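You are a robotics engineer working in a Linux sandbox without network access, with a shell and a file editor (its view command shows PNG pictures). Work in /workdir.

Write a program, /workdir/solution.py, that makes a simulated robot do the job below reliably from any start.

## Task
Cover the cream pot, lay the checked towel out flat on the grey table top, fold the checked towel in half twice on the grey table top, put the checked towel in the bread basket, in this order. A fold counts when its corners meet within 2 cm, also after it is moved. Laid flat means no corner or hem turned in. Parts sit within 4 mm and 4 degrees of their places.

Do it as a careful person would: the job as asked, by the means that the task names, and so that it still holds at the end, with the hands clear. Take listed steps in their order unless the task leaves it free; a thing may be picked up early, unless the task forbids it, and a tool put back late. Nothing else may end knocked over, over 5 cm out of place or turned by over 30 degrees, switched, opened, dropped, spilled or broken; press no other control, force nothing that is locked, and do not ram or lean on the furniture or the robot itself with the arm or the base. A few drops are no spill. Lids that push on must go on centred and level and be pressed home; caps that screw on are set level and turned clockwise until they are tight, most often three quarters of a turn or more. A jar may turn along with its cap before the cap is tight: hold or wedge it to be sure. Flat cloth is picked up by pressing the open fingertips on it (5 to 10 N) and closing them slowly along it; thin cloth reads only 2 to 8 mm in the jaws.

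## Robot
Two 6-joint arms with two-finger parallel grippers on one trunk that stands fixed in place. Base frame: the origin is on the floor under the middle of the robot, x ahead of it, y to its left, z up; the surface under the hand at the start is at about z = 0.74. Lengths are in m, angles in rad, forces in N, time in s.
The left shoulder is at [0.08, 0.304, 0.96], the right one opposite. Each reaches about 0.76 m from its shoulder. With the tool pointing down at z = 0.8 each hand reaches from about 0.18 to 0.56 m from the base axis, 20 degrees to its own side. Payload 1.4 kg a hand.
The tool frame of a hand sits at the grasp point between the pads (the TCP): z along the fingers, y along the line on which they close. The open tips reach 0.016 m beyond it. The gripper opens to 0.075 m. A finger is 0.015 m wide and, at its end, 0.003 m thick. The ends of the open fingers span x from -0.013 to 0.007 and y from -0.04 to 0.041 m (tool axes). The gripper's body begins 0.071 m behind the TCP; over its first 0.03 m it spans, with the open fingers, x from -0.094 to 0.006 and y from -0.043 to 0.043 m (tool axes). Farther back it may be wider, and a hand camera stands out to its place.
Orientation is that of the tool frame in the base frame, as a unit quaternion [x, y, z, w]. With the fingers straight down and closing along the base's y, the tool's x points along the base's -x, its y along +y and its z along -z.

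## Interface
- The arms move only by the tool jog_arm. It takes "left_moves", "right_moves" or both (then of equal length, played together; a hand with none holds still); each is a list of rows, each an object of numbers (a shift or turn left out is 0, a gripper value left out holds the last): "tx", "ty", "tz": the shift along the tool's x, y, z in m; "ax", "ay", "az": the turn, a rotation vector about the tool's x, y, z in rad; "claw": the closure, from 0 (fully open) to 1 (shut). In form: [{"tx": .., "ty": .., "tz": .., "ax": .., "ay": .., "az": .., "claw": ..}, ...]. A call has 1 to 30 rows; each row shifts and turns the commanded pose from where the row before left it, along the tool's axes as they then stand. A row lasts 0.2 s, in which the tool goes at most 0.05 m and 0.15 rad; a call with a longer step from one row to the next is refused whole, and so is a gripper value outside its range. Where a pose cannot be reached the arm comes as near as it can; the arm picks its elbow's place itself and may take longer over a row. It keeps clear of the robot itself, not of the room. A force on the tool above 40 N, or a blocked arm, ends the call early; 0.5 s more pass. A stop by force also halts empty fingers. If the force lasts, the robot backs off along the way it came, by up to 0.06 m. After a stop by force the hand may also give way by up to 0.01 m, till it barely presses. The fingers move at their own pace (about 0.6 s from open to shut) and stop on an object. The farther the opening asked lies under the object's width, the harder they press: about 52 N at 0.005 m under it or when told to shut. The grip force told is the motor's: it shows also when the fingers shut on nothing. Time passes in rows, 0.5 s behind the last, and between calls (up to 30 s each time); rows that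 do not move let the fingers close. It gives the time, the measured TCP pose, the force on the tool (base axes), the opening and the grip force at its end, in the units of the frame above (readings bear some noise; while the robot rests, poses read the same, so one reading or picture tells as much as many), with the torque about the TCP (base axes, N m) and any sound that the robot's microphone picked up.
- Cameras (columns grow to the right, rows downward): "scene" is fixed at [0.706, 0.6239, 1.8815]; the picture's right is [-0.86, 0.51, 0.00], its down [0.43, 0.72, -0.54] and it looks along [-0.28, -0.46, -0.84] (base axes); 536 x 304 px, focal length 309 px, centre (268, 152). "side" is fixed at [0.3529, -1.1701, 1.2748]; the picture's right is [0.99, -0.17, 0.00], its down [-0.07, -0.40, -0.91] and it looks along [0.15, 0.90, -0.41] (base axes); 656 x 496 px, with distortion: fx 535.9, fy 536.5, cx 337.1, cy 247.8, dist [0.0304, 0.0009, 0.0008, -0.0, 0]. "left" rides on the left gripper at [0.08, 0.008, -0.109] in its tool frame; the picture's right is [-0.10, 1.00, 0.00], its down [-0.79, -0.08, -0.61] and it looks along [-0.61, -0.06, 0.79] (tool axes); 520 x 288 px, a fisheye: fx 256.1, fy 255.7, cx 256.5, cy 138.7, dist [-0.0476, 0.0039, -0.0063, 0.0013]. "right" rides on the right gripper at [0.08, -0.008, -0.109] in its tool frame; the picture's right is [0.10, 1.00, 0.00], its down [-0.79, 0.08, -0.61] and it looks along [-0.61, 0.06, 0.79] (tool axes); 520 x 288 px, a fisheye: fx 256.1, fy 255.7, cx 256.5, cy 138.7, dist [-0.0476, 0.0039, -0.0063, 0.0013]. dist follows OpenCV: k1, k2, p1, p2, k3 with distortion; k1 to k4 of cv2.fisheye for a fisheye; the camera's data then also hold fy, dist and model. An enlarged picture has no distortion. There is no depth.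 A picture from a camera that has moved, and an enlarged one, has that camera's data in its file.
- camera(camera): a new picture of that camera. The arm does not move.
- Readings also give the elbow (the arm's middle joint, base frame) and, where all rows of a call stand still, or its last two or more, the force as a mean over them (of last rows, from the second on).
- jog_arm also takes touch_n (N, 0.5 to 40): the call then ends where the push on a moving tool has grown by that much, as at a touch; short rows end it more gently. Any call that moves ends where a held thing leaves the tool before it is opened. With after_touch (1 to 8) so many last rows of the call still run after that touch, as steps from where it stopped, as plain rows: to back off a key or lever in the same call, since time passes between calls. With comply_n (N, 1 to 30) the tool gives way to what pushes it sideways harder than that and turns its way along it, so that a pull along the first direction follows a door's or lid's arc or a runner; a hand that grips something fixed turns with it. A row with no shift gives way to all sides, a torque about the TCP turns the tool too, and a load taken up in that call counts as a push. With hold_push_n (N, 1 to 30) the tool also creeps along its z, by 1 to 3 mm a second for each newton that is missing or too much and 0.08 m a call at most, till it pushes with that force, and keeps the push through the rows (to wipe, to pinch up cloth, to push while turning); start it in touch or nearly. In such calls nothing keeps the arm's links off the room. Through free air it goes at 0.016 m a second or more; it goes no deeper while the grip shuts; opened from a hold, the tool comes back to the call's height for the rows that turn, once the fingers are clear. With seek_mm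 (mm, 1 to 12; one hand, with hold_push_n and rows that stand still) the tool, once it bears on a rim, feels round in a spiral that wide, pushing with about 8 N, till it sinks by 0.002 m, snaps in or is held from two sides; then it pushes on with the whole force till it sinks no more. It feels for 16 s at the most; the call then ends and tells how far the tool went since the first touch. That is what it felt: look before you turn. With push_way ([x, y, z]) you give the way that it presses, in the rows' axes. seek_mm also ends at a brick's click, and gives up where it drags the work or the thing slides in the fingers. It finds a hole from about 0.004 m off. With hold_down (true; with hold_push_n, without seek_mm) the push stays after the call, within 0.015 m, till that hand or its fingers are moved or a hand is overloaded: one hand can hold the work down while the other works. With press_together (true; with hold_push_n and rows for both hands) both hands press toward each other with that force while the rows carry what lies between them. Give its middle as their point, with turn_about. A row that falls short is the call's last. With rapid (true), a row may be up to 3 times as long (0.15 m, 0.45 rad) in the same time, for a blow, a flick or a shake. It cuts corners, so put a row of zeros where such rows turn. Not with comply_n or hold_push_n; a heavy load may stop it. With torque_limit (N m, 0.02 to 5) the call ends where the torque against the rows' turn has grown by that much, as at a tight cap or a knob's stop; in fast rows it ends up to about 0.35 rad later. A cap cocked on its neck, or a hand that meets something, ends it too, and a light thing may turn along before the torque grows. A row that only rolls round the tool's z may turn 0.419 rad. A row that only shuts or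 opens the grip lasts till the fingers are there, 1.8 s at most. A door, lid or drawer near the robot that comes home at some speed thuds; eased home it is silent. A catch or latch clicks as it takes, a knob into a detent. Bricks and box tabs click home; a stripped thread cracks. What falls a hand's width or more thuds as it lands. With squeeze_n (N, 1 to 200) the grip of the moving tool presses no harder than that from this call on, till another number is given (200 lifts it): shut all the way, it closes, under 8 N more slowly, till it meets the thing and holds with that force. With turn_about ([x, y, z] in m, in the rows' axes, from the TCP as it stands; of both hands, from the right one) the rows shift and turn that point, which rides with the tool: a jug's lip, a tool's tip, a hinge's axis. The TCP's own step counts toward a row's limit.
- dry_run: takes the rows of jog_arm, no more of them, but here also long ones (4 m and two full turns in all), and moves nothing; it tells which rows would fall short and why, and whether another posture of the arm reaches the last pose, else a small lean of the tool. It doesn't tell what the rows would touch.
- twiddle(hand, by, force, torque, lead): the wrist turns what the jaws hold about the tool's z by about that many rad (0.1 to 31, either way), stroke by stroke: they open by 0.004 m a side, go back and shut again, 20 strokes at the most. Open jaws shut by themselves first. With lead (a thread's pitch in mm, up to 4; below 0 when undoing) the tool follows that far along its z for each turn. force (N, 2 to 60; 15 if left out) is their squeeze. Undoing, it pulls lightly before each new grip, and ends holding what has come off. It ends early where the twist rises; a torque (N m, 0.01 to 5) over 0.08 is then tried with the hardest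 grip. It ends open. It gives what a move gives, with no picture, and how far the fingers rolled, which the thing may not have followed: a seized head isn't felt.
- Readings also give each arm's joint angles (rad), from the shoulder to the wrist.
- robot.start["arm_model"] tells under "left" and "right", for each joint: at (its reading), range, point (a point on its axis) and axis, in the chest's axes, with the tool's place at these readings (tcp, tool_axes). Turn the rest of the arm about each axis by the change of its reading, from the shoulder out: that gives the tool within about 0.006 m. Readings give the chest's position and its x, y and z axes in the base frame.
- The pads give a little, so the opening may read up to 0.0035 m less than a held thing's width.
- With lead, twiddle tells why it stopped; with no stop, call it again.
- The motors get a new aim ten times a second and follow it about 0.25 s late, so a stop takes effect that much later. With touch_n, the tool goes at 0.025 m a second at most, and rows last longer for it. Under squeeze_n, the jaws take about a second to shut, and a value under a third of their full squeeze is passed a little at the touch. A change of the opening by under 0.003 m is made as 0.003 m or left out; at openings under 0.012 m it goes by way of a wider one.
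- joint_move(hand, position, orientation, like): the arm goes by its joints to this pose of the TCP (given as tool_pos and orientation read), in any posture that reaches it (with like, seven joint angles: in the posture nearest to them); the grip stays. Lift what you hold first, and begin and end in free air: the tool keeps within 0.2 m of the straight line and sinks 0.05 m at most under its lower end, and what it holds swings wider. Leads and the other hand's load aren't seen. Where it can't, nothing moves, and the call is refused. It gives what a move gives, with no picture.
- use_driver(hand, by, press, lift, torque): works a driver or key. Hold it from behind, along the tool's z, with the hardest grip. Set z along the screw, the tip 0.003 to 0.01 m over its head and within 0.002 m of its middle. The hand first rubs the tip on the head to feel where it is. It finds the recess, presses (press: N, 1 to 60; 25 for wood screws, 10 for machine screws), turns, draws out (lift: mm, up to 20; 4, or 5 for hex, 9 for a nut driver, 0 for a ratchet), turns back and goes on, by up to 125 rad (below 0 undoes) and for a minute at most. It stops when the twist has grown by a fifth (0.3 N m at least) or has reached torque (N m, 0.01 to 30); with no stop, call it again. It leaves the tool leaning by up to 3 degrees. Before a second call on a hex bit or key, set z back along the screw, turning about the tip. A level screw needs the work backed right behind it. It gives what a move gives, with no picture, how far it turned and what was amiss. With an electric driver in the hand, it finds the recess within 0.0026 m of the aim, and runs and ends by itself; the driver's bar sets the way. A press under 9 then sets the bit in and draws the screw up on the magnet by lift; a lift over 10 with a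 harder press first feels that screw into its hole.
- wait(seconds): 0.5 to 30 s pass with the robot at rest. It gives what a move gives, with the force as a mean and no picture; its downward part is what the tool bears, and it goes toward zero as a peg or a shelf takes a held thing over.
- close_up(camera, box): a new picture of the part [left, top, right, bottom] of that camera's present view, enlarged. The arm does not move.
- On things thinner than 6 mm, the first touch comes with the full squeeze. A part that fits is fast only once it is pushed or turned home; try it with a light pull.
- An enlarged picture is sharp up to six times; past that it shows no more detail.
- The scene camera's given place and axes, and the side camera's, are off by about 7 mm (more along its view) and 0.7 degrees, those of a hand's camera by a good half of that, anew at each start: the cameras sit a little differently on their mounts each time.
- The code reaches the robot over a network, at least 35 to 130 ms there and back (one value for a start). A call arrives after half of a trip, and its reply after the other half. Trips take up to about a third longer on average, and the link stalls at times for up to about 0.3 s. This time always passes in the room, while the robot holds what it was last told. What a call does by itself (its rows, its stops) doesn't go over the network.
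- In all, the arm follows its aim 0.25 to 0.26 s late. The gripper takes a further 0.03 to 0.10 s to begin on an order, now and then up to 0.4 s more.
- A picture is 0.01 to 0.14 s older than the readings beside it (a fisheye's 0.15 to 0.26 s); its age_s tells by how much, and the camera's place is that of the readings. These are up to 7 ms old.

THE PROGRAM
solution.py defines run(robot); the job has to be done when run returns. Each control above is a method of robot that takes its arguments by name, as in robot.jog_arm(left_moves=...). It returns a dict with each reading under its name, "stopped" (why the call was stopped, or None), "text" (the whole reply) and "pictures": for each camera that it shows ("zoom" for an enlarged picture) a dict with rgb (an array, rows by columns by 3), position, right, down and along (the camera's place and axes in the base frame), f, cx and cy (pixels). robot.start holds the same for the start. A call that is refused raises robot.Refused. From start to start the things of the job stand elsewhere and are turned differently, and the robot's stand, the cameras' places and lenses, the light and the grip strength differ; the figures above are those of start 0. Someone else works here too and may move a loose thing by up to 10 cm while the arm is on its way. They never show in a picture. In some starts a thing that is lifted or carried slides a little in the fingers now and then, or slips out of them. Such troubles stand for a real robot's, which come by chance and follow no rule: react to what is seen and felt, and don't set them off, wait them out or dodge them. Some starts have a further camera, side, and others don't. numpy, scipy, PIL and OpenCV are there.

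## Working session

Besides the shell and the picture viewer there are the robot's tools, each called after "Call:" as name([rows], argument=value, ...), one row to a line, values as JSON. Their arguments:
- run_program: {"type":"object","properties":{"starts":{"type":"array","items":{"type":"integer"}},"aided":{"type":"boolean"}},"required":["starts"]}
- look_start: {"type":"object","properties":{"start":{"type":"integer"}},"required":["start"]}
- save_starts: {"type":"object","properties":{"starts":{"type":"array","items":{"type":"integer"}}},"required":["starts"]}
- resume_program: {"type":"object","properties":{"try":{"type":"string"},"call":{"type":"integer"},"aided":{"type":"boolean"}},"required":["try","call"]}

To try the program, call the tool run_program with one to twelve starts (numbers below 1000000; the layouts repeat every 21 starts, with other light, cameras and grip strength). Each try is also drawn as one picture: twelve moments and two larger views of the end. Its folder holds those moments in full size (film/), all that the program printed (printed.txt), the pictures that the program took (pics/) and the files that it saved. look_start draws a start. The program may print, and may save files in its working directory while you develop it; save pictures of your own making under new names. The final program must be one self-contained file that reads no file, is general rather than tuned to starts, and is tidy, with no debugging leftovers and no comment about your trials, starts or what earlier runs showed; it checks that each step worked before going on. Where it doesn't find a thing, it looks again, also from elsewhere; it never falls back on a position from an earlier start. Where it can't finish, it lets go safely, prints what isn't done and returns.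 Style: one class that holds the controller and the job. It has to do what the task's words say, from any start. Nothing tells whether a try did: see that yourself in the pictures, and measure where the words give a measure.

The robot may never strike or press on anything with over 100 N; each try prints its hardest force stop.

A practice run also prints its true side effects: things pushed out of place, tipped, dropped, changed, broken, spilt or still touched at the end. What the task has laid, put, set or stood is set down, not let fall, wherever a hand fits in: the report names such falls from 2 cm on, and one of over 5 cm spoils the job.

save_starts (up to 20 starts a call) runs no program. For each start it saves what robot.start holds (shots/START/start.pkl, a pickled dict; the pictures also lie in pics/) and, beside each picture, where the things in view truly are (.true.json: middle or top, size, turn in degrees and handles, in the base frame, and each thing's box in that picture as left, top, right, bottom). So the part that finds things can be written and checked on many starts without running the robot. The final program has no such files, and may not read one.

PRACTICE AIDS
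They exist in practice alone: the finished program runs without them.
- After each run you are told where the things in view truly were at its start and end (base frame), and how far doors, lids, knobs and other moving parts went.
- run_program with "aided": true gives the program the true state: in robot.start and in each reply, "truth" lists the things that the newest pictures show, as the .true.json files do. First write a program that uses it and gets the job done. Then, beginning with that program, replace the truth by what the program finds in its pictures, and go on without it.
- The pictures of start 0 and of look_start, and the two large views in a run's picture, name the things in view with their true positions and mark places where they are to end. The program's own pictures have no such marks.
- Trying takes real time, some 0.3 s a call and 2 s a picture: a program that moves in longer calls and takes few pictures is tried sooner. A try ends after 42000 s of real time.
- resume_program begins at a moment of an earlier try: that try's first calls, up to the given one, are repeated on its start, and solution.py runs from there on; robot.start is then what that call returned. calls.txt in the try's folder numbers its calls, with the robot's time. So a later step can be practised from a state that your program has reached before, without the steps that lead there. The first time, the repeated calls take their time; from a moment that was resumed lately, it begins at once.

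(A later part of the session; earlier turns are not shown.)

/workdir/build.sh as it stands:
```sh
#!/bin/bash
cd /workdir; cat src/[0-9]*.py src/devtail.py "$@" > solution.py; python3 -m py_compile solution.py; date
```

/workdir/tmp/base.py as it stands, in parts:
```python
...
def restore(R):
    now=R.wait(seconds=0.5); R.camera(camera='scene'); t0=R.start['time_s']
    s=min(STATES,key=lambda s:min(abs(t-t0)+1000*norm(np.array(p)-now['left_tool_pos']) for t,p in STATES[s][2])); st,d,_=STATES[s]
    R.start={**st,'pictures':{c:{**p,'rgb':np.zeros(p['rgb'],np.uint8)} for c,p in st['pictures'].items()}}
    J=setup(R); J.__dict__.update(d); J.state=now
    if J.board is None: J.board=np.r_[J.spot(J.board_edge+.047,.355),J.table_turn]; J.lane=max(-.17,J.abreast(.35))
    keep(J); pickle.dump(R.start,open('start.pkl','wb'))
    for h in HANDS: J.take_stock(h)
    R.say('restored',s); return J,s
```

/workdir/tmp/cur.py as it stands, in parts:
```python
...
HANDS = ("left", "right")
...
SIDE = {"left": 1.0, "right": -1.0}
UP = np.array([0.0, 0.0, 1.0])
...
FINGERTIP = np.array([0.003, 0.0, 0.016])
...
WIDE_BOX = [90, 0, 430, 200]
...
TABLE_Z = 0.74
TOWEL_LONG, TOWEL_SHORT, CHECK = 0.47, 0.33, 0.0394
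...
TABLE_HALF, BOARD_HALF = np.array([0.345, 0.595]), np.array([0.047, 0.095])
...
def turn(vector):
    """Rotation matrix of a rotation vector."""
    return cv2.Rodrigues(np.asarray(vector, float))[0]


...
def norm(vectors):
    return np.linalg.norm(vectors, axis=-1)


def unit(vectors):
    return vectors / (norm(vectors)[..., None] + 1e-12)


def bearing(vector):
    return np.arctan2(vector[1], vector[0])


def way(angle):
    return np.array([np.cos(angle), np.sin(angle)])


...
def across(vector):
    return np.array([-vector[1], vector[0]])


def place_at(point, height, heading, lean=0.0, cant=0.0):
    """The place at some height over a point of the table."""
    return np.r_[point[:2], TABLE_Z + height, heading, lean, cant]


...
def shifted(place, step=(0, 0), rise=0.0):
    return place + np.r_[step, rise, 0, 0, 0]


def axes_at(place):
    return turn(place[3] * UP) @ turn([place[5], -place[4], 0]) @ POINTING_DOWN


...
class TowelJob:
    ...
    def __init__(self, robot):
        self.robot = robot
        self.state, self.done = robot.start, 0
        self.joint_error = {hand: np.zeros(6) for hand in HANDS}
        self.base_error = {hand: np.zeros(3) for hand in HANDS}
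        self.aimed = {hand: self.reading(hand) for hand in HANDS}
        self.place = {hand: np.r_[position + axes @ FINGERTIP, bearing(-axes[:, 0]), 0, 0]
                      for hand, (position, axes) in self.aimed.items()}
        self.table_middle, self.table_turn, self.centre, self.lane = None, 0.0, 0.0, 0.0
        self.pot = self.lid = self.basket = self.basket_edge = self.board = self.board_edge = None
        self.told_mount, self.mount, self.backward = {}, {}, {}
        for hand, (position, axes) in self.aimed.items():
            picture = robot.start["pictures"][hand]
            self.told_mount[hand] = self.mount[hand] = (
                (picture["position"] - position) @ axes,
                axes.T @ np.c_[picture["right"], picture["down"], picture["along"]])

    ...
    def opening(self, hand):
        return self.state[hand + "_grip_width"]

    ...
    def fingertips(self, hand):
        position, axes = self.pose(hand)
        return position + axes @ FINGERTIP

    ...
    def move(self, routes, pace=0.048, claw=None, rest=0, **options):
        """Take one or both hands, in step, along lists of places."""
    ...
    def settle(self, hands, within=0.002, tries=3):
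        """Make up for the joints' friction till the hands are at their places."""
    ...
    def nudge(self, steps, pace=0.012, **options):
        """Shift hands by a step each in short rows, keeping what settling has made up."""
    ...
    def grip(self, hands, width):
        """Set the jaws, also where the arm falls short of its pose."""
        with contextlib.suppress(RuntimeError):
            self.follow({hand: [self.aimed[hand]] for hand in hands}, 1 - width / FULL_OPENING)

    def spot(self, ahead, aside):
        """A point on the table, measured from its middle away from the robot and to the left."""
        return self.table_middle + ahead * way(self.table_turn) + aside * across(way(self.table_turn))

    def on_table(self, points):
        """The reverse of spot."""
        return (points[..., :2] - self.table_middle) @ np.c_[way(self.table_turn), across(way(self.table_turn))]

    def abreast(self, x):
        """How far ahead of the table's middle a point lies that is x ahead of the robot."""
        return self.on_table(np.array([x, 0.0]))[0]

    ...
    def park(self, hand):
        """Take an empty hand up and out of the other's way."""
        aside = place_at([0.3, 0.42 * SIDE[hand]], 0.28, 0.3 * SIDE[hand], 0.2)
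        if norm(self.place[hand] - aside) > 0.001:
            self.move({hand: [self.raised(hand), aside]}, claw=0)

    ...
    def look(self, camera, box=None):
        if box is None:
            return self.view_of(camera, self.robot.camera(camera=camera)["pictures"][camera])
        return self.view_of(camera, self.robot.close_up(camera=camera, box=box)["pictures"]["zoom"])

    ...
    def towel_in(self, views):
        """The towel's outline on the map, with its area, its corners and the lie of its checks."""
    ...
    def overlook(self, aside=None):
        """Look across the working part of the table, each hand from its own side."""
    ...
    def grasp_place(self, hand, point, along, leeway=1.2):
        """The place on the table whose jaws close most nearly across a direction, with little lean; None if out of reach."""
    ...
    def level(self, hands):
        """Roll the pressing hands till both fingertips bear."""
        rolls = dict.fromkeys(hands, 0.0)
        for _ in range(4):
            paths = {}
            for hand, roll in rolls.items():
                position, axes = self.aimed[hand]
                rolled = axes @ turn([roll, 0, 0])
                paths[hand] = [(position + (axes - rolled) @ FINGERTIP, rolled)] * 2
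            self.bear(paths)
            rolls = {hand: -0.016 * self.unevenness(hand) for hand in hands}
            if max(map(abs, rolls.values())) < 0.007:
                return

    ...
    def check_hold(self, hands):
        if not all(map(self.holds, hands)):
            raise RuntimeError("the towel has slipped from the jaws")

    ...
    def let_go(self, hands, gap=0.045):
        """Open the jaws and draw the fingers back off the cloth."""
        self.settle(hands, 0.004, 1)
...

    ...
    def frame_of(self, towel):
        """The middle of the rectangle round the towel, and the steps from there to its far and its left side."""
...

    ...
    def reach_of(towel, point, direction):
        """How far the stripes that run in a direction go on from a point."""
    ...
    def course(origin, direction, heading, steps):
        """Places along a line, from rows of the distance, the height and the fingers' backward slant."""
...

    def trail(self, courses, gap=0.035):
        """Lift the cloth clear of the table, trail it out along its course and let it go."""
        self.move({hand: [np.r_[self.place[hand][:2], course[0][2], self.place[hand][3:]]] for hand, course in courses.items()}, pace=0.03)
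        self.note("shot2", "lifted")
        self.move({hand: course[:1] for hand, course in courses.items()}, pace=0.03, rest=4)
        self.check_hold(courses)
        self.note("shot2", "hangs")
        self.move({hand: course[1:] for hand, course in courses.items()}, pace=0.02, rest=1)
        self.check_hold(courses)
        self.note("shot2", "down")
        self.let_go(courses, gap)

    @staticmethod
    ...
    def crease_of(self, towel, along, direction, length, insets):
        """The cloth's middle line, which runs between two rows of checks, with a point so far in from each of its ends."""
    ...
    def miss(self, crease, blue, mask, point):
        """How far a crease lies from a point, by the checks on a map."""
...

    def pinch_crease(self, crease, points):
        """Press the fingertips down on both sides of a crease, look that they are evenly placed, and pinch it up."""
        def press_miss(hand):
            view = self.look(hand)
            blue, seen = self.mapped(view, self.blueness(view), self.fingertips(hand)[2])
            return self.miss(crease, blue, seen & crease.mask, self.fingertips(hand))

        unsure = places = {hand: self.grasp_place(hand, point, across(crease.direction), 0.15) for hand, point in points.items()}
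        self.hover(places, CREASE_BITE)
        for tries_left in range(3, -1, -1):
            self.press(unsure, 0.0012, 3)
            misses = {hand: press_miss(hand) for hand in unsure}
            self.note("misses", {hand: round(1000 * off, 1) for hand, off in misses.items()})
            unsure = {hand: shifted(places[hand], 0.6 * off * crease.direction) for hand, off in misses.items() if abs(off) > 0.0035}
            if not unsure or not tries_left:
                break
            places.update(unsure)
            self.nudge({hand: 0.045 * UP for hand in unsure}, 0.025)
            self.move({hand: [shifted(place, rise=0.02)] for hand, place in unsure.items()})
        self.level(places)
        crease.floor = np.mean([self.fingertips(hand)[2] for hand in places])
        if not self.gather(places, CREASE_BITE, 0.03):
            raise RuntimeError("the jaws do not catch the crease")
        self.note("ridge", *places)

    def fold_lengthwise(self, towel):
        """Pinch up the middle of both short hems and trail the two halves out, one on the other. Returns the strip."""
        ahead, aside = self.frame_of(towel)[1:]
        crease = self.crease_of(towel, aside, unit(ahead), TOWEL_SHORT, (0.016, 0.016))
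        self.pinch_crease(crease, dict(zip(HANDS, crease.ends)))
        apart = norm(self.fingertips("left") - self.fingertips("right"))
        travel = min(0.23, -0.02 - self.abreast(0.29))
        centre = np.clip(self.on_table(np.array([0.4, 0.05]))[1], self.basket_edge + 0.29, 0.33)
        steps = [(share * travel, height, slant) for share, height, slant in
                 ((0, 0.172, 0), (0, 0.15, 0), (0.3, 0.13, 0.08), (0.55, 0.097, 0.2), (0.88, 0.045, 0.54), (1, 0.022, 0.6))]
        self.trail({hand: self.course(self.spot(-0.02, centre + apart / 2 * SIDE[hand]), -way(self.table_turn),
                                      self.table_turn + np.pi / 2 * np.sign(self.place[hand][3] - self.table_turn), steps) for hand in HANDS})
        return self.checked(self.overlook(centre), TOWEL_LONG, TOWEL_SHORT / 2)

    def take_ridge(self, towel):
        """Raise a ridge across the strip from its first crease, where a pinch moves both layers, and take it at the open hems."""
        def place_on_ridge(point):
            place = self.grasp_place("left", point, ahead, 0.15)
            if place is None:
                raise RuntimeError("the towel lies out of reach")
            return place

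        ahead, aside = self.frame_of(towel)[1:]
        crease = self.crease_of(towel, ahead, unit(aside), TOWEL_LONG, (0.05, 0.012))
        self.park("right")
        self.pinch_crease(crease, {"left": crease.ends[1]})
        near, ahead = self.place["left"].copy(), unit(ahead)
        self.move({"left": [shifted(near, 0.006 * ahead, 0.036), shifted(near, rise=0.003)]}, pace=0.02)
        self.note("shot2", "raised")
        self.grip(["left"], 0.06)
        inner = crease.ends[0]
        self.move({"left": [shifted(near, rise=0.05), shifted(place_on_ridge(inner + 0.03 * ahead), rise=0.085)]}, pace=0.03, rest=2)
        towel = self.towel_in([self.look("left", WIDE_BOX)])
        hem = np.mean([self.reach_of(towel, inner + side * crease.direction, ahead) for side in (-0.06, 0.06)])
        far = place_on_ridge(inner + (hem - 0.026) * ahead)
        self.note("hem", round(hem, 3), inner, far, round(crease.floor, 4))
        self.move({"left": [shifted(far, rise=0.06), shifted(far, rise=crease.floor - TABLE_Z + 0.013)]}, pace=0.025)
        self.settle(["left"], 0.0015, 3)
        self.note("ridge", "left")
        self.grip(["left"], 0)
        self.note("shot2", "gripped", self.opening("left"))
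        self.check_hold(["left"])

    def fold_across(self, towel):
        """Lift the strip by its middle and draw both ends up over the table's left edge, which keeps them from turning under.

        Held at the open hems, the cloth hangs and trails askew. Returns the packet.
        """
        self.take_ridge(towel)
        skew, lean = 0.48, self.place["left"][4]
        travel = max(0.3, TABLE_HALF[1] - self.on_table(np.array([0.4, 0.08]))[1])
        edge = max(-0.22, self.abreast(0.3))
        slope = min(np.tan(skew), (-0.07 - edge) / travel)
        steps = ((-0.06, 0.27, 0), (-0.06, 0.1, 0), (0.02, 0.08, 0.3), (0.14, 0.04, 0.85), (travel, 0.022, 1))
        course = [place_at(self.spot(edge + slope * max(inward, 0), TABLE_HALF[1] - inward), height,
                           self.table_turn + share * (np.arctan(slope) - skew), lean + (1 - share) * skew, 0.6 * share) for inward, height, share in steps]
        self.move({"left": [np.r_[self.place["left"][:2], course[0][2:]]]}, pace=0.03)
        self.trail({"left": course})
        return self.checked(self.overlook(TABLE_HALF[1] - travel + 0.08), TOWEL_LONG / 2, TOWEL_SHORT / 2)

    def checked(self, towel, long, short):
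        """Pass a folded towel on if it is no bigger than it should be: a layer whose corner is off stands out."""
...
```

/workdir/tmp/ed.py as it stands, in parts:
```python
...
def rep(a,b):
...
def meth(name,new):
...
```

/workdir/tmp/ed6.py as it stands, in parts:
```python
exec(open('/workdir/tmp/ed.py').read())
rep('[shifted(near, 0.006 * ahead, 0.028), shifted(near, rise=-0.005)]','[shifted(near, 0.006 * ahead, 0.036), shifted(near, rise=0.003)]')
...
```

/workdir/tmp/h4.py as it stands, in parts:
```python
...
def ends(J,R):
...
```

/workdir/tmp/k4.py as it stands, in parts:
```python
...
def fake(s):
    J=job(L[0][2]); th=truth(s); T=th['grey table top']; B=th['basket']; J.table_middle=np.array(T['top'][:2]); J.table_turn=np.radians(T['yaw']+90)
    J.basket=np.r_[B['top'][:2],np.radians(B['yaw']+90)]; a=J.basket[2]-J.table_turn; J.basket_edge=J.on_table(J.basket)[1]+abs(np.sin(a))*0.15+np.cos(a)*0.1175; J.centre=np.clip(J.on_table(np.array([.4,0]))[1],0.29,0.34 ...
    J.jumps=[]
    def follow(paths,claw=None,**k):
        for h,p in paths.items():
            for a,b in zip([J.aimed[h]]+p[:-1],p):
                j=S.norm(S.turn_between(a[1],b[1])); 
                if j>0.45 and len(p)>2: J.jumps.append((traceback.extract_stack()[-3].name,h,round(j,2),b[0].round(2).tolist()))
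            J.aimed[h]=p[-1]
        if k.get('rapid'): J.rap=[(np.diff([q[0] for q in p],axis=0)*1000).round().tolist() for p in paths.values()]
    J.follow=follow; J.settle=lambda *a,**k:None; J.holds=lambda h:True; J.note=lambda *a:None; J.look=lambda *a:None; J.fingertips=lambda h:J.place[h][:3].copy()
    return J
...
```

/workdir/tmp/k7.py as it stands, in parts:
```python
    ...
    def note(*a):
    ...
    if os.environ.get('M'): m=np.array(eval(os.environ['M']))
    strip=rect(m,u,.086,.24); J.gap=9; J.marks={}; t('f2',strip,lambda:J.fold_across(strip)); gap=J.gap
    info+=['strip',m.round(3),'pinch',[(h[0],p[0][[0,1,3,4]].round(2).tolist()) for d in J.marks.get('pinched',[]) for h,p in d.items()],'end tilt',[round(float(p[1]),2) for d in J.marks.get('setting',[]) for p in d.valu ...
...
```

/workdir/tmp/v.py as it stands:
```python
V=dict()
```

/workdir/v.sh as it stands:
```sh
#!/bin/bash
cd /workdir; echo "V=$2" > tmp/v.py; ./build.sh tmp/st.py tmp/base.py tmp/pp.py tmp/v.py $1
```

```bash
cd /workdir; export OMP_NUM_THREADS=1
cat > tmp/x.py <<'E'
exec(open('/workdir/tmp/ed.py').read())
rep('''def axes_at(place):''','''def rolled(place, angle):
    """A place without cant, rolled about its heading."""
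    heading, lean = place[3:5]
    return np.r_[place[:3], heading - lean * np.tan(angle / 2), lean * np.cos(angle) / np.sinc(angle / np.pi), angle]


def axes_at(place):''')
rep('''                rolled = axes @ turn([roll, 0, 0])
                paths[hand] = [(position + (axes - rolled) @ FINGERTIP, rolled)] * 2''','''                new = axes @ turn([roll, 0, 0])
                paths[hand] = [(position + (axes - new) @ FINGERTIP, new)] * 2''')
rep("self.told_mount, self.mount, self.backward = {}, {}, {}","self.told_mount, self.mount, self.backward, self.floor = {}, {}, {}, {}")
rep("def pinch_crease(self, crease, points):","def pinch_crease(self, crease, places):")
rep('''        unsure = places = {hand: self.grasp_place(hand, point, across(crease.direction), 0.15) for hand, point in points.items()}
''','''        unsure = places
''')
rep("        crease.floor = np.mean([self.fingertips(hand)[2] for hand in places])\n","        self.floor.update({hand: self.fingertips(hand)[2] - TABLE_Z for hand in places})\n")
rep('''        self.pinch_crease(crease, dict(zip(HANDS, crease.ends)))
''','''        self.pinch_crease(crease, {hand: self.grasp_place(hand, point, aside, 0.15) for hand, point in zip(HANDS, crease.ends)})
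''')
rep('''        travel = min(0.23, -0.02 - self.abreast(0.29))
''','''        start = min(-0.02, self.abreast(0.56))
        travel = min(0.23, start - self.abreast(0.29))
''')
rep("self.course(self.spot(-0.02, centre","self.course(self.spot(start, centre")
meth('take_ridge','''
    def take_ridge(self, towel):
        """Pinch up a ridge across the strip at its first crease, where both layers follow, and take the ridge's other end by its flanks."""
        ahead, aside = self.frame_of(towel)[1:]
        crease, ahead = self.crease_of(towel, ahead, unit(aside), TOWEL_LONG, (0.024, 0.012)), unit(ahead)
        far = self.grasp_place("left", crease.ends[0], ahead, 0.05)
        if far is None:
            raise RuntimeError("the towel lies out of reach")
        near = place_at(crease.ends[1], 0, bearing(ahead), max(far[4], np.interp(crease.ends[1][0], [0.28, 0.32], [0, 0.15])))
        self.park("left")
        self.pinch_crease(crease, {"right": near})
        self.move({"right": [rolled(shifted(self.place["right"], 0.004 * ahead, self.floor["right"] - 0.002), 1.1)]}, pace=0.02)
        self.settle(["right"], 0.003, 1)
        self.note("shot2", "aside")
        self.move({"left": [shifted(far, 0.05 * crease.direction, 0.16), shifted(far, 0.012 * ahead, 0.075)]}, claw=0.49, rest=2)
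        towel = self.towel_in([self.look("left", WIDE_BOX)])
        beside = [far[:2] + 2 * CHECK * side * crease.direction for side in (1, -1)]
        hems = [self.reach_of(towel, point - 0.03 * ahead, ahead) - 0.054 for point in beside]
        misses = [self.miss(crease, towel.blue, towel.mask, point) for point in beside]
        self.note("hem", np.array(hems) * 1000, np.array(misses) * 1000, far, self.floor)
        far = shifted(far, np.mean(hems) * ahead + np.mean(misses) * crease.direction, self.floor["left"])
        self.move({"left": [shifted(far, rise=0.045)]}, pace=0.025)
        self.settle(["left"], 0.0015, 3)
        self.nudge({"left": -0.037 * UP})
        self.settle(["left"], 0.003, 1)
        self.note("ridge", "left")
        self.grip(["left"], 0)
        self.note("shot2", "gripped", self.opening("left"))
        self.check_hold(HANDS)
''')
meth('fold_across','''
    def fold_across(self, towel):
        """Lift the strip by its middle and trail the two halves out toward the right. Returns the packet."""
        self.take_ridge(towel)
        apart = norm((self.fingertips("left") - self.fingertips("right"))[:2]) - 0.002
        ahead, aside = self.on_table(np.array([0.385, 0.0]))
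        aside = np.clip(aside, self.basket_edge + 0.2, TABLE_HALF[1] - 0.26)
        steps = ((0.28, 0.24, 0), (0.28, 0.21, 0), (0.2, 0.185, 0.2), (0.13, 0.135, 0.4), (0.035, 0.055, 0.9), (0, 0.024, 1))
        cants = {"left": (-0.4, 0), "right": (0.85, 1.1)}
        courses = {hand: [rolled(place_at(self.spot(ahead + apart / 2 * SIDE[hand], aside + back), height, self.table_turn, 0.15),
                                 np.interp(share, (0, 1), cants[hand])) for back, height, share in steps] for hand in HANDS}
        self.move({hand: [np.r_[self.place[hand][:2], course[0][2:]]] for hand, course in courses.items()}, pace=0.03)
        self.trail(courses)
        return self.checked(self.overlook(aside + 0.11), TOWEL_LONG / 2, TOWEL_SHORT / 2)
''')
E
python3 tmp/x.py; sed -i 's/J.jumps=\[\]/J.jumps=[]; J.floor={}/' tmp/k4.py; time python3 tmp/k7.py 0 1 2 4 6 12 13 14 15 18
```

```text
0 [ 0.485 -0.025] strip [0.348 0.067] pinch [('r', [0.27, 0.07, 0.0, 0.0])] end tilt [0.15, 1.1] gap 0.034 []
1 [ 0.585 -0.225] strip [0.388 0.05 ] pinch [('r', [0.32, 0.05, 0.0, 0.14])] end tilt [0.15, 1.1] gap 0.04 []
2 [ 0.635 -0.175] strip [0.388 0.05 ] pinch [('r', [0.32, 0.05, 0.0, 0.14])] end tilt [0.15, 1.1] gap 0.04 []
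4 [ 0.535 -0.375] strip [ 0.348 -0.045] pinch [('r', [0.27, -0.04, 0.0, 0.1])] end tilt [0.19, 1.1] gap 0.03 []
6 [ 0.585 -0.125] strip [0.388 0.06 ] pinch [('r', [0.32, 0.06, 0.0, 0.14])] end tilt [0.15, 1.1] gap 0.04 []
12 [ 0.535 -0.075] strip [0.348 0.05 ] pinch [('r', [0.27, 0.05, 0.0, 0.0])] end tilt [0.15, 1.1] gap 0.034 []
13 [ 0.535 -0.175] strip [0.348 0.05 ] pinch [('r', [0.27, 0.05, 0.0, 0.0])] end tilt [0.15, 1.1] gap 0.034 []
14 [ 0.585 -0.025] strip [0.388 0.089] pinch [('r', [0.32, 0.09, 0.0, 0.14])] end tilt [0.15, 1.1] gap 0.04 []
15 [ 0.485 -0.125] strip [0.348 0.05 ] pinch [('r', [0.27, 0.05, 0.0, 0.0])] end tilt [0.15, 1.1] gap 0.034 []
18 [ 0.485 -0.125] strip [0.348 0.05 ] pinch [('r', [0.27, 0.05, 0.0, 0.0])] end tilt [0.15, 1.1] gap 0.034 []
real	0m4.058s
user	0m3.854s
sys	0m0.148s
```

```bash
cd /workdir; sed -i "s/    J=setup(R); J.__dict__.update(d); J.state=now/    J=setup(R); J.floor={'left':V.get('floor',-.002)}; J.__dict__.update(d); J.state=now/" tmp/base.py; ./v.sh tmp/g4.py "dict(stop=1)"
```

```text
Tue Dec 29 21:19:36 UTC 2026
```

Call:
resume_program(try="034_start106", call=223, aided=true)

```text
start 106: the program ran to its end; ended at 399 s after 56 calls; force stops 0; side effects: none; picture: runs/055_start106/film.png
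truly, at the start (base frame, m): sour cream lid middle [0.595, 0.196, 0.767], turned -108.0 degrees; checked towel middle [0.429, 0.197, 0.764], its own corners [[0.343, 0.136, 0.75], [0.361, 0.273, 0.742], [0.41, 0.223, 0.783], [0.452, 0.095, 0.771]], 20% lying open; grey table top top [0.585, -0.225, 0.74], turned -90.0 degrees; basket top [0.451, -0.518, 0.745], turned -104.0 degrees; sour cream pot middle [0.634, 0.08, 0.775], turned -90.0 degrees; serving board middle [0.635, 0.13, 0.744], turned -90.0 degrees
truly, at the end (base frame, m): sour cream lid middle [0.634, 0.078, 0.814], turned -118.0 degrees; checked towel middle [0.409, 0.098, 0.745], its own corners [[0.501, 0.203, 0.744], [0.493, 0.212, 0.741], [0.493, 0.215, 0.748], [0.506, 0.185, 0.741]], 27% lying open; grey table top top [0.585, -0.225, 0.74], turned -90.0 degrees; basket top [0.451, -0.518, 0.745], turned -104.0 degrees; sour cream pot middle [0.635, 0.08, 0.775], turned -90.0 degrees; serving board middle [0.635, 0.13, 0.744], turned -90.0 degrees
```

```bash
cd /workdir; cut -c1-250 runs/055_start106/out.txt; cat tmp/yy.py; python3 tmp/yy.py 055_start106 4
```

```text
[2 335s 4r] restored 049_start106
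[8 340s 26r] aim [3, 3, 3, 2, 3, 2, 2]
[15 352s 61r] misses {'right': np.float64(-2.8)}
[20 362s 178r] pinched {'right': 0.0027}
[21 362s 179r] RIDGE [0.0027] [array([ 0.317, -0.002,  0.751])]
[21 362s 179r]  towel [[0.449, -0.23, 0.741], [0.449, 0.229, 0.741], [0.451, 0.232, 0.747], [0.452, -0.225, 0.742]] 0.48 0.767
[23 366s 213r] shot2 aside
[25 366s 216r]   gaps [[-3, -4, -1], [-2, -4, -6], [-13, -453, 0], [12, 453, 5]] [array([0.323, 0.001, 0.769])]
[27 369s 248r] hem [-18. -15.] [-8.719  8.298] [ 0.456  0.001  0.74  -0.005  0.1    0.   ] {'left': -0.002, 'right': np.float64(0.0025711188676398322)}
[33 374s 304r] RIDGE [0.0378] [array([0.438, 0.002, 0.744])]
[33 374s 304r]  towel [[0.436, -0.224, 0.741], [0.449, 0.229, 0.741], [0.451, 0.233, 0.747], [0.439, -0.22, 0.742]] 0.47 0.776
[34 376s 322r] shot2 gripped 0.0051
[36 376s 326r]   gaps [[-5, -10, -1], [-3, -1, -4], [-9, -440, 0], [7, 431, 3]] [array([ 0.437, -0.   ,  0.746]), array([0.323, 0.001, 0.769])]
[38 379s 361r] shot2 lifted
[40 379s 364r]   gaps [[-8, 4, -14], [-5, -13, -4], [17, -1, 1], [-20, 18, -11]] [array([0.438, 0.002, 0.977]), array([0.323, 0.   , 0.976])]
[41 382s 390r] shot2 hangs
[43 382s 393r]   gaps [[-9, 1, -14], [-4, -12, -6], [14, -1, 1], [-19, 14, -9]] [array([0.444, 0.282, 0.984]), array([0.332, 0.278, 0.99 ])]
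[44 388s 446r] shot2 down
[46 388s 449r]   gaps [[-6, 18, 2], [0, -4, -5], [6, -10, 2], [-12, 32, 5]] [array([ 0.444, -0.003,  0.776]), array([0.331, 0.004, 0.768])]
[47 389s 458r] setting left right
[47 389s 458r] left [ 0.442 -0.002  0.766]
[47 389s 458r] right [ 0.327 -0.     0.763]
[55 398s 493r] FOLDED 0.267 [22.4  5.7] GAP [[-5, 18, 3], [0, -3, -7], [8, -9, 3], [-13, 30, 7]] OUT [[330, -10, 763], [474, -28, 749], [493, 215, 748], [328, 227, 746]]
[56 398s 495r] end
"""yy.py RUN_START COLS [from [to]]: all fixed-camera zooms and plain hand pictures"""
import sys; sys.path.insert(0,'.')
from dev import *
ims=[]; cols=int(sys.argv[2]); lo,hi=(list(map(int,sys.argv[3:]))+[0,9999][len(sys.argv)-3:])
for run in sys.argv[1].split(','):
  for i,(n,k,r) in enumerate(log(run)):
    if lo<=i<=hi and (n=='close_up' and k['camera'] not in S.HANDS or n=='camera' and k['camera'] in S.HANDS):
        im=r['pictures']['zoom' if n=='close_up' else k['camera']]['rgb'][...,::-1].copy()
        if n=='camera': im=im[:,70:450].copy()
        ims.append(label(im,str(i)))
mont(ims,'tmp/m.png',cols,1560//cols)
```

View /workdir/tmp/m.png

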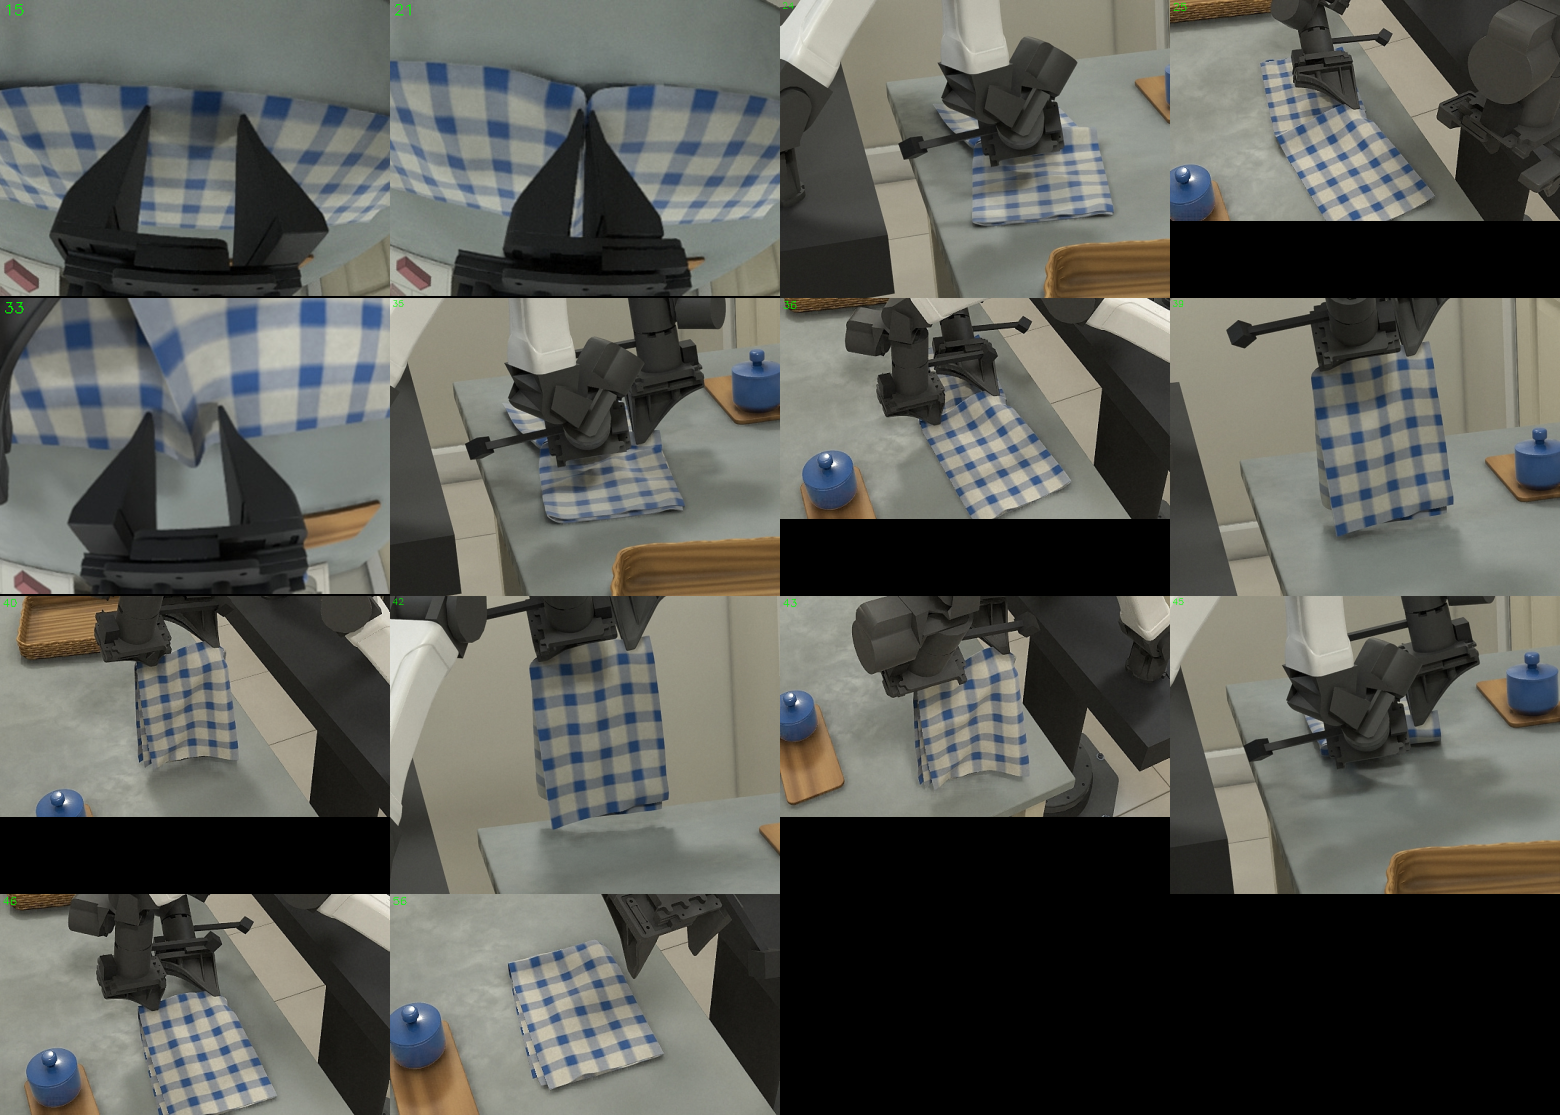

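```bash
cd /workdir; for r in 018_start7 037_start106 042_start106 043_start106 044_start106 046_start106 048_start106 054_start106; do echo == $r; grep -v "aim\|towel \[\|misses\|restored" runs/$r/out.txt | cut -c1-200 | sed 's/np.float64//g; s/array//g' | tail -14; done
```

```text
== 018_start7
[21 261s 204r] shot2 down
[23 262s 215r] setting left
[23 262s 215r] left [0.387 0.074 0.764]
[31 270s 249r] shot2
[32 270s 251r] GAP 2 [[-3.0, 1.0, 1.0], [-3.0, 1.0, -2.0], [-1.0, 2.0, -2.0], [1.0, -2.0, 5.0]]
[39 285s 315r] pinched {'right': 0.0096}
[39 285s 315r] shot2 ridge
[41 287s 328r] shot2 lifted
[43 293s 357r] shot2 hangs
[45 298s 389r] shot2 down
[47 299s 396r] setting right
[47 299s 396r] right [ 0.359 -0.514  0.769]
[51 305s 413r] GAP 3 [[-29.0, 190.0, -5.0], [61.0, 153.0, -5.0], [-73.0, 81.0, 0.0], [-17.0, -44.0, 0.0]]
[51 305s 413r] end
== 037_start106
[79 435s 780r] right [ 0.562 -0.491  0.779]
[83 441s 811r] FOLDED 0.208 [27.3 28.1] GAP [[2, -26, -10], [14, -10, 15], [180, -102, -13], [-192, 86, -12]] OUT [[288, -499, 776], [555, -560, 748], [599, -450, 756], [301, -328, 746]]
[84 441s 812r] in basket 0.024965046511406908
Traceback (most recent call last):
  File "solution.py", line 1571, in run
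    try: experiment(R)
         ~~~~~~~~~~^^^
  File "solution.py", line 1665, in experiment
    J.put_in_basket(t)
    ~~~~~~~~~~~~~~~^^^
  File "solution.py", line 1472, in put_in_basket
    raise RuntimeError("the towel does not lie in the basket")
RuntimeError: the towel does not lie in the basket
[84 441s 812r] end
== 042_start106
[5 341s 24r] miss -0.0058502163900084544 [0.32  0.004]
[20 361s 212r] pinched {'left': 0.0039}
[20 361s 212r] ridge left
[22 361s 214r] pinched [[-3, -5, -1], [-2, -3, -5], [-2, -459, 0], [1, 457, 4]] at [[448, -225, 741], [450, 234, 741], [452, 237, 746], [451, -220, 742]] [[318, 5, 757]] [0.0039, 0.0747]
[25 363s 225r] tent [[-3, -4, -1], [-1, -3, -6], [-1, -263, 0], [-1, 262, 5]] at [[438, -132, 741], [439, 131, 741], [440, 134, 747], [441, -128, 742]] [[359, -2, 895]] [0.0039, 0.0747]
[26 365s 236r] axes [ 0.133 -0.377 -0.917]
[28 365s 237r] hang [[-12, 13, -8], [6, -16, -6], [-12, -11, -2], [-6, 40, 0]] at [[433, 23, 781], [445, 34, 783], [439, 50, 789], [445, 10, 789]] [[393, -1, 1041]] [0.0039, 0.0747]
[31 370s 263r] outside [[-18, 15, -5], [2, -19, -7], [-8, -10, -2], [-12, 44, 4]] at [[417, 455, 581], [425, 465, 583], [423, 484, 590], [435, 440, 586]] [[407, 431, 850]] [0.0039, 0.0747]
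[34 374s 287r] down [[-11, 6, 1], [-15, 9, -8], [-2, 0, -1], [6, -3, 10]] at [[485, 275, 743], [487, 275, 744], [502, 266, 752], [496, 269, 742]] [[397, 33, 765]] [0.0036, 0.0747]
[39 380s 304r] end [[-11, 7, 2], [-15, 9, -8], [-2, 1, -1], [6, -3, 11]] at [[485, 276, 743], [487, 275, 744], [502, 266, 752], [496, 269, 741]] [] [0.0747, 0.0747]
[39 380s 304r] end
== 043_start106
[2 362s 17r] [ 0.318  0.005  0.757 -0.002  0.3    0.   ]
[4 363s 34r] raised [[-3, -4, -1], [-1, -3, -6], [-4, -451, 0], [2, 450, 5]] at [[445, -221, 741], [449, 230, 741], [450, 233, 747], [448, -217, 742]] [[323, 4, 786]] [0.0039, 0.0747]
[9 366s 63r] ridge [[-2, -4, -1], [-2, -3, -6], [-3, -451, 0], [3, 450, 5]] at [[445, -221, 741], [448, 230, 741], [450, 233, 747], [447, -217, 742]] [] [0.0447, 0.0747]
[15 370s 92r] gripped [[-3, -6, -2], [-1, 1, -6], [-6, -423, 0], [4, 416, 4]] at [[439, -207, 741], [445, 216, 741], [446, 215, 747], [442, -201, 743]] [[393, 5, 748]] [0.003, 0.0747]
[18 374s 125r] hang [[-13, 35, -8], [-3, -20, -6], [-3, -2, -2], [-7, 57, 0]] at [[419, 29, 770], [422, 31, 772], [425, 51, 778], [432, -6, 778]] [[393, 6, 996]] [0.003, 0.0747]
[19 378s 153r] outside [[-22, 21, -9], [-3, -19, -7], [-2, -3, -2], [-17, 43, 0]]
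[21 382s 209r] down [[-14, 9, 3], [-17, 2, -4], [5, 0, 0], [-2, 7, 7]] at [[423, 255, 745], [418, 255, 745], [435, 253, 749], [437, 246, 742]] [[396, 33, 764]] [0.003, 0.0747]
[26 388s 241r] end [[-14, 9, 3], [-17, 2, -4], [4, 0, 0], [-1, 7, 7]] at [[422, 255, 745], [418, 255, 745], [435, 253, 749], [436, 246, 742]] [] [0.075, 0.0747]
[26 388s 241r] end
== 044_start106
[16 409s 74r] basket [ 0.445 -0.526 -0.254] True
[16 409s 74r]   ERR [-5.997 -8.412 -0.575]
[21 419s 137r] scooped 0.0033
[23 426s 241r] shot2 drawn
[25 426s 245r]   gaps [[-1, 16, 1], [-8, 13, -9], [3, -5, 0], [4, 8, 10]] [([ 0.631, -0.443,  0.871])]
[26 429s 285r] shot2 drawn
[28 429s 289r]   gaps [[12, 9, 1], [9, 15, 1], [-3, -5, -1], [6, -1, 1]] [([ 0.54 , -0.61 ,  0.893])]
[29 432s 350r] shot2 drawn
[31 432s 354r]   gaps [[12, 5, 4], [8, 9, -5], [-5, -5, 0], [9, 1, 9]] [([ 0.386, -0.511,  0.773])]
[32 433s 373r] setting right
[32 433s 373r] right [ 0.378 -0.509  0.77 ]
[36 439s 418r] FOLDED 0.284 [14.6 24.3] GAP [[13, 5, 4], [8, 10, -5], [-4, -6, 0], [9, 1, 9]] OUT [[315, -559, 756], [540, -633, 755], [586, -475, 746], [366, -404, 756]]
[37 439s 420r] in basket -0.008286786674217117
[37 439s 420r] end
== 046_start106
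[8 374s 37r] gripped [[-1, -3, -1], [-2, -1, -4], [0, -438, 0], [1, 436, 3]] at [[454, -213, 741], [454, 225, 741], [456, 226, 745], [455, -210, 742]] [[450, 4, 747]] [0.0036, 0.0747]
[10 377s 66r] hang [[-1, 3, -10], [-4, -9, -6], [6, -8, 2], [-3, 20, -6]] at [[543, 0, 787], [537, 8, 785], [541, 17, 791], [544, -3, 797]] [[448, 10, 996]] [0.0036, 0.0747]
[11 381s 106r] outside [[-1, 3, -9], [-6, -12, -7], [7, 3, 3], [-2, 12, -5]]
[13 386s 154r] down [[0, 7, 5], [-6, 5, -5], [7, -3, 1], [-1, 5, 9]] at [[484, 240, 746], [477, 243, 745], [483, 238, 750], [484, 233, 741]] [[398, 33, 766]] [0.0036, 0.0747]
[13 386s 154r] end
== 048_start106
[32 372s 292r] hem 0.04 [ 0.43  -0.004] [ 0.45  -0.004  0.74  -0.005  0.1    0.   ] 0.7407
[37 376s 323r] RIDGE [0.0501] [([ 0.451, -0.004,  0.747])]
[38 382s 377r] shot2 gripped 0.0039
[40 382s 380r]   gaps [[-9, -13, 0], [-17, 11, -3], [-8, -435, 0], [16, 411, 3]] [([ 0.449, -0.004,  0.748])]
[42 385s 425r] shot2 lifted
[44 385s 429r]   gaps [[10, 6, -18], [-11, -25, -27], [1, -1, 2], [20, 32, 7]] [([ 0.451, -0.004,  1.019])]
[45 390s 492r] shot2 hangs
[47 390s 495r]   gaps [[11, 10, -16], [-13, -20, -29], [0, -2, 1], [24, 32, 12]] [([0.36 , 0.432, 1.015])]
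[49 397s 616r] shot2 down
[51 397s 619r]   gaps [[6, 17, 2], [-13, 12, -1], [1, -1, -2], [18, 6, 5]] [([0.506, 0.078, 0.762])]
[52 398s 634r] setting left
[52 398s 634r] left [0.508 0.073 0.762]
[60 407s 688r] FOLDED 0.266 [16.4 10.7] GAP [[6, 18, 2], [-14, 12, -1], [1, -1, -2], [19, 7, 5]] OUT [[370, 75, 749], [530, 49, 741], [567, 277, 746], [389, 292, 741]]
[61 407s 691r] end
== 054_start106
[3 384s 21r] shot2 start
[5 384s 25r]   gaps [[67, 42, 2], [-14, -16, -9], [5, -7, 3], [76, 65, 8]] [([0.448, 0.001, 0.993])]
[7 386s 60r] shot2 lifted
[9 386s 64r]   gaps [[49, 37, 1], [-14, -13, -9], [7, -6, 3], [56, 56, 7]] [([0.448, 0.002, 1.013])]
[10 391s 128r] shot2 hangs
[12 391s 132r]   gaps [[60, 21, 3], [-17, -9, -11], [7, -10, 4], [70, 40, 10]] [([0.361, 0.432, 1.01 ])]
[14 398s 243r] shot2 down
[16 398s 246r]   gaps [[35, 9, 3], [-5, 1, -5], [6, -1, -1], [34, 9, 9]] [([0.511, 0.075, 0.765])]
[17 399s 261r] setting left
[17 399s 261r] left [0.508 0.073 0.762]
[25 408s 305r] FOLDED 0.265 [20.1  3. ] GAP [[35, 7, 3], [-5, 1, -5], [6, -2, -1], [34, 8, 9]] OUT [[379, 63, 747], [543, 57, 752], [552, 290, 744], [385, 297, 756]]
[26 408s 307r] end
```

```bash
cd /workdir; export OMP_NUM_THREADS=1; cat > tmp/x.py <<'E'
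exec(open('/workdir/tmp/ed.py').read())
rep('self.nudge({"left": -0.037 * UP})','self.nudge({"left": -0.034 * UP})')
rep("def trail(self, courses, gap=0.035):","def trail(self, courses):")
rep("trail it out along its course and let it go.","and trail it out along its course.")
rep('''"""Lift the cloth clear of the table, and trail''','''"""Lift the cloth clear of the table and trail''')
rep('''        self.note("shot2", "down")
        self.let_go(courses, gap)
''','''        self.note("shot2", "down")
''')
rep('''        return self.checked(self.overlook(centre), TOWEL_LONG, TOWEL_SHORT / 2)''','''        self.let_go(HANDS, 0.035)
        return self.checked(self.overlook(centre), TOWEL_LONG, TOWEL_SHORT / 2)''')
rep('''((0.28, 0.24, 0), (0.28, 0.21, 0), (0.2, 0.185, 0.2), (0.13, 0.135, 0.4), (0.035, 0.055, 0.9), (0, 0.024, 1))''','''((0.29, 0.24, 0), (0.29, 0.21, 0), (0.22, 0.185, 0.2), (0.16, 0.135, 0.4), (0.08, 0.055, 0.9), (0.05, 0.02, 1))''')
rep('''cants = {"left": (-0.4, 0), "right": (0.85, 1.1)}''','''cants = {"left": (-0.4, 0.1), "right": (0.85, 1.15)}''')
rep('''aside + back), height, self.table_turn, 0.15),''','''aside + back), self.floor[hand] + height, self.table_turn, 0.15),''')
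rep('''        self.trail(courses)
''','''        self.trail(courses)
        # Drawn on close to the table, the upper layers catch up with the lower ones.
        self.settle(HANDS, 0.003, 2)
        self.nudge(dict.fromkeys(HANDS, np.r_[-0.05 * across(way(self.table_turn)), -0.008]), 0.008)
        self.note("shot2", "drawn")
        self.let_go(HANDS, 0.016)
''')
E
python3 tmp/x.py; ./v.sh tmp/g4.py "dict(stop=1)"
```

```text
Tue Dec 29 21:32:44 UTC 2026
```

Call:
resume_program(try="034_start106", call=223, aided=true)

```text
start 106: the program ran to its end; ended at 403 s after 57 calls; force stops 0; side effects: none; picture: runs/056_start106/film.png
truly, at the start (base frame, m): sour cream lid middle [0.595, 0.196, 0.767], turned -108.0 degrees; checked towel middle [0.429, 0.197, 0.764], its own corners [[0.343, 0.136, 0.75], [0.361, 0.273, 0.742], [0.41, 0.223, 0.783], [0.452, 0.095, 0.771]], 20% lying open; grey table top top [0.585, -0.225, 0.74], turned -90.0 degrees; basket top [0.451, -0.518, 0.745], turned -104.0 degrees; sour cream pot middle [0.634, 0.08, 0.775], turned -90.0 degrees; serving board middle [0.635, 0.13, 0.744], turned -90.0 degrees
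truly, at the end (base frame, m): sour cream lid middle [0.634, 0.078, 0.814], turned -118.0 degrees; checked towel middle [0.406, 0.106, 0.744], its own corners [[0.491, 0.219, 0.745], [0.481, 0.226, 0.744], [0.483, 0.225, 0.751], [0.496, 0.203, 0.741]], 26% lying open; grey table top top [0.585, -0.225, 0.74], turned -90.0 degrees; basket top [0.451, -0.518, 0.745], turned -104.0 degrees; sour cream pot middle [0.635, 0.08, 0.775], turned -90.0 degrees; serving board middle [0.635, 0.13, 0.744], turned -90.0 degrees
```

```bash
cd /workdir; cut -c1-250 runs/056_start106/out.txt | sed 's/np.float64//g; s/array//g'; python3 tmp/yy.py 056_start106 4 27 99
```

```text
[2 335s 4r] restored 049_start106
[8 341s 25r] aim [2, 3, 2, 2, 3, 3, 2]
[13 350s 57r] misses {'right': (1.3)}
[16 358s 157r] pinched {'right': 0.0045}
[17 358s 159r] RIDGE [0.0045] [([ 0.316, -0.002,  0.758])]
[17 358s 159r]  towel [[0.451, -0.231, 0.741], [0.452, 0.229, 0.741], [0.454, 0.232, 0.747], [0.454, -0.227, 0.742]] 0.48 0.773
[19 362s 191r] shot2 aside
[21 362s 194r]   gaps [[-2, -5, -1], [-2, -3, -6], [-9, -455, 0], [9, 453, 5]] [([0.323, 0.001, 0.77 ])]
[23 365s 220r] hem [-12.  -9.] [-8.24   8.296] [ 0.456  0.001  0.74  -0.005  0.1    0.   ] {'left': -0.002, 'right': (0.0023657822465167344)}
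[30 372s 266r] RIDGE [0.0378] [([0.443, 0.003, 0.746])]
[30 372s 266r]  towel [[0.443, -0.225, 0.741], [0.452, 0.23, 0.741], [0.454, 0.233, 0.747], [0.445, -0.22, 0.742]] 0.47 0.775
[31 373s 276r] shot2 gripped 0.0036
[33 373s 278r]   gaps [[-2, -3, -1], [-3, -2, -4], [-2, -444, 0], [3, 443, 3]] [([0.443, 0.003, 0.746]), ([0.323, 0.001, 0.77 ])]
[35 376s 300r] shot2 lifted
[37 376s 302r]   gaps [[-7, 1, -10], [-5, -15, -4], [12, -3, 1], [-14, 19, -7]] [([0.444, 0.   , 0.976]), ([0.323, 0.   , 0.978])]
[38 379s 326r] shot2 hangs
[40 379s 328r]   gaps [[-6, 3, -11], [-3, -16, -4], [12, -1, 0], [-15, 20, -7]] [([0.446, 0.288, 0.981]), ([0.329, 0.291, 0.988])]
[41 385s 379r] shot2 down
[43 385s 382r]   gaps [[-4, 18, 2], [-3, -1, -5], [7, -12, 1], [-8, 31, 6]] [([0.446, 0.047, 0.768]), ([0.329, 0.054, 0.769])]
[45 388s 414r] shot2 drawn
[47 388s 417r]   gaps [[-5, 15, 3], [-2, 1, -6], [9, -8, 0], [-12, 22, 9]] [([0.446, 0.002, 0.753]), ([0.329, 0.   , 0.752])]
[48 389s 424r] setting left right
[48 389s 424r] left [ 0.445 -0.001  0.753]
[48 389s 424r] right [0.329 0.    0.752]
[56 402s 501r] FOLDED 0.267 [20.9  7.3] GAP [[-5, 16, 4], [-2, 1, -7], [10, -7, 1], [-13, 22, 10]] OUT [[318, 226, 755], [319, -10, 749], [480, -14, 741], [491, 219, 745]]
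[57 402s 502r] end
```

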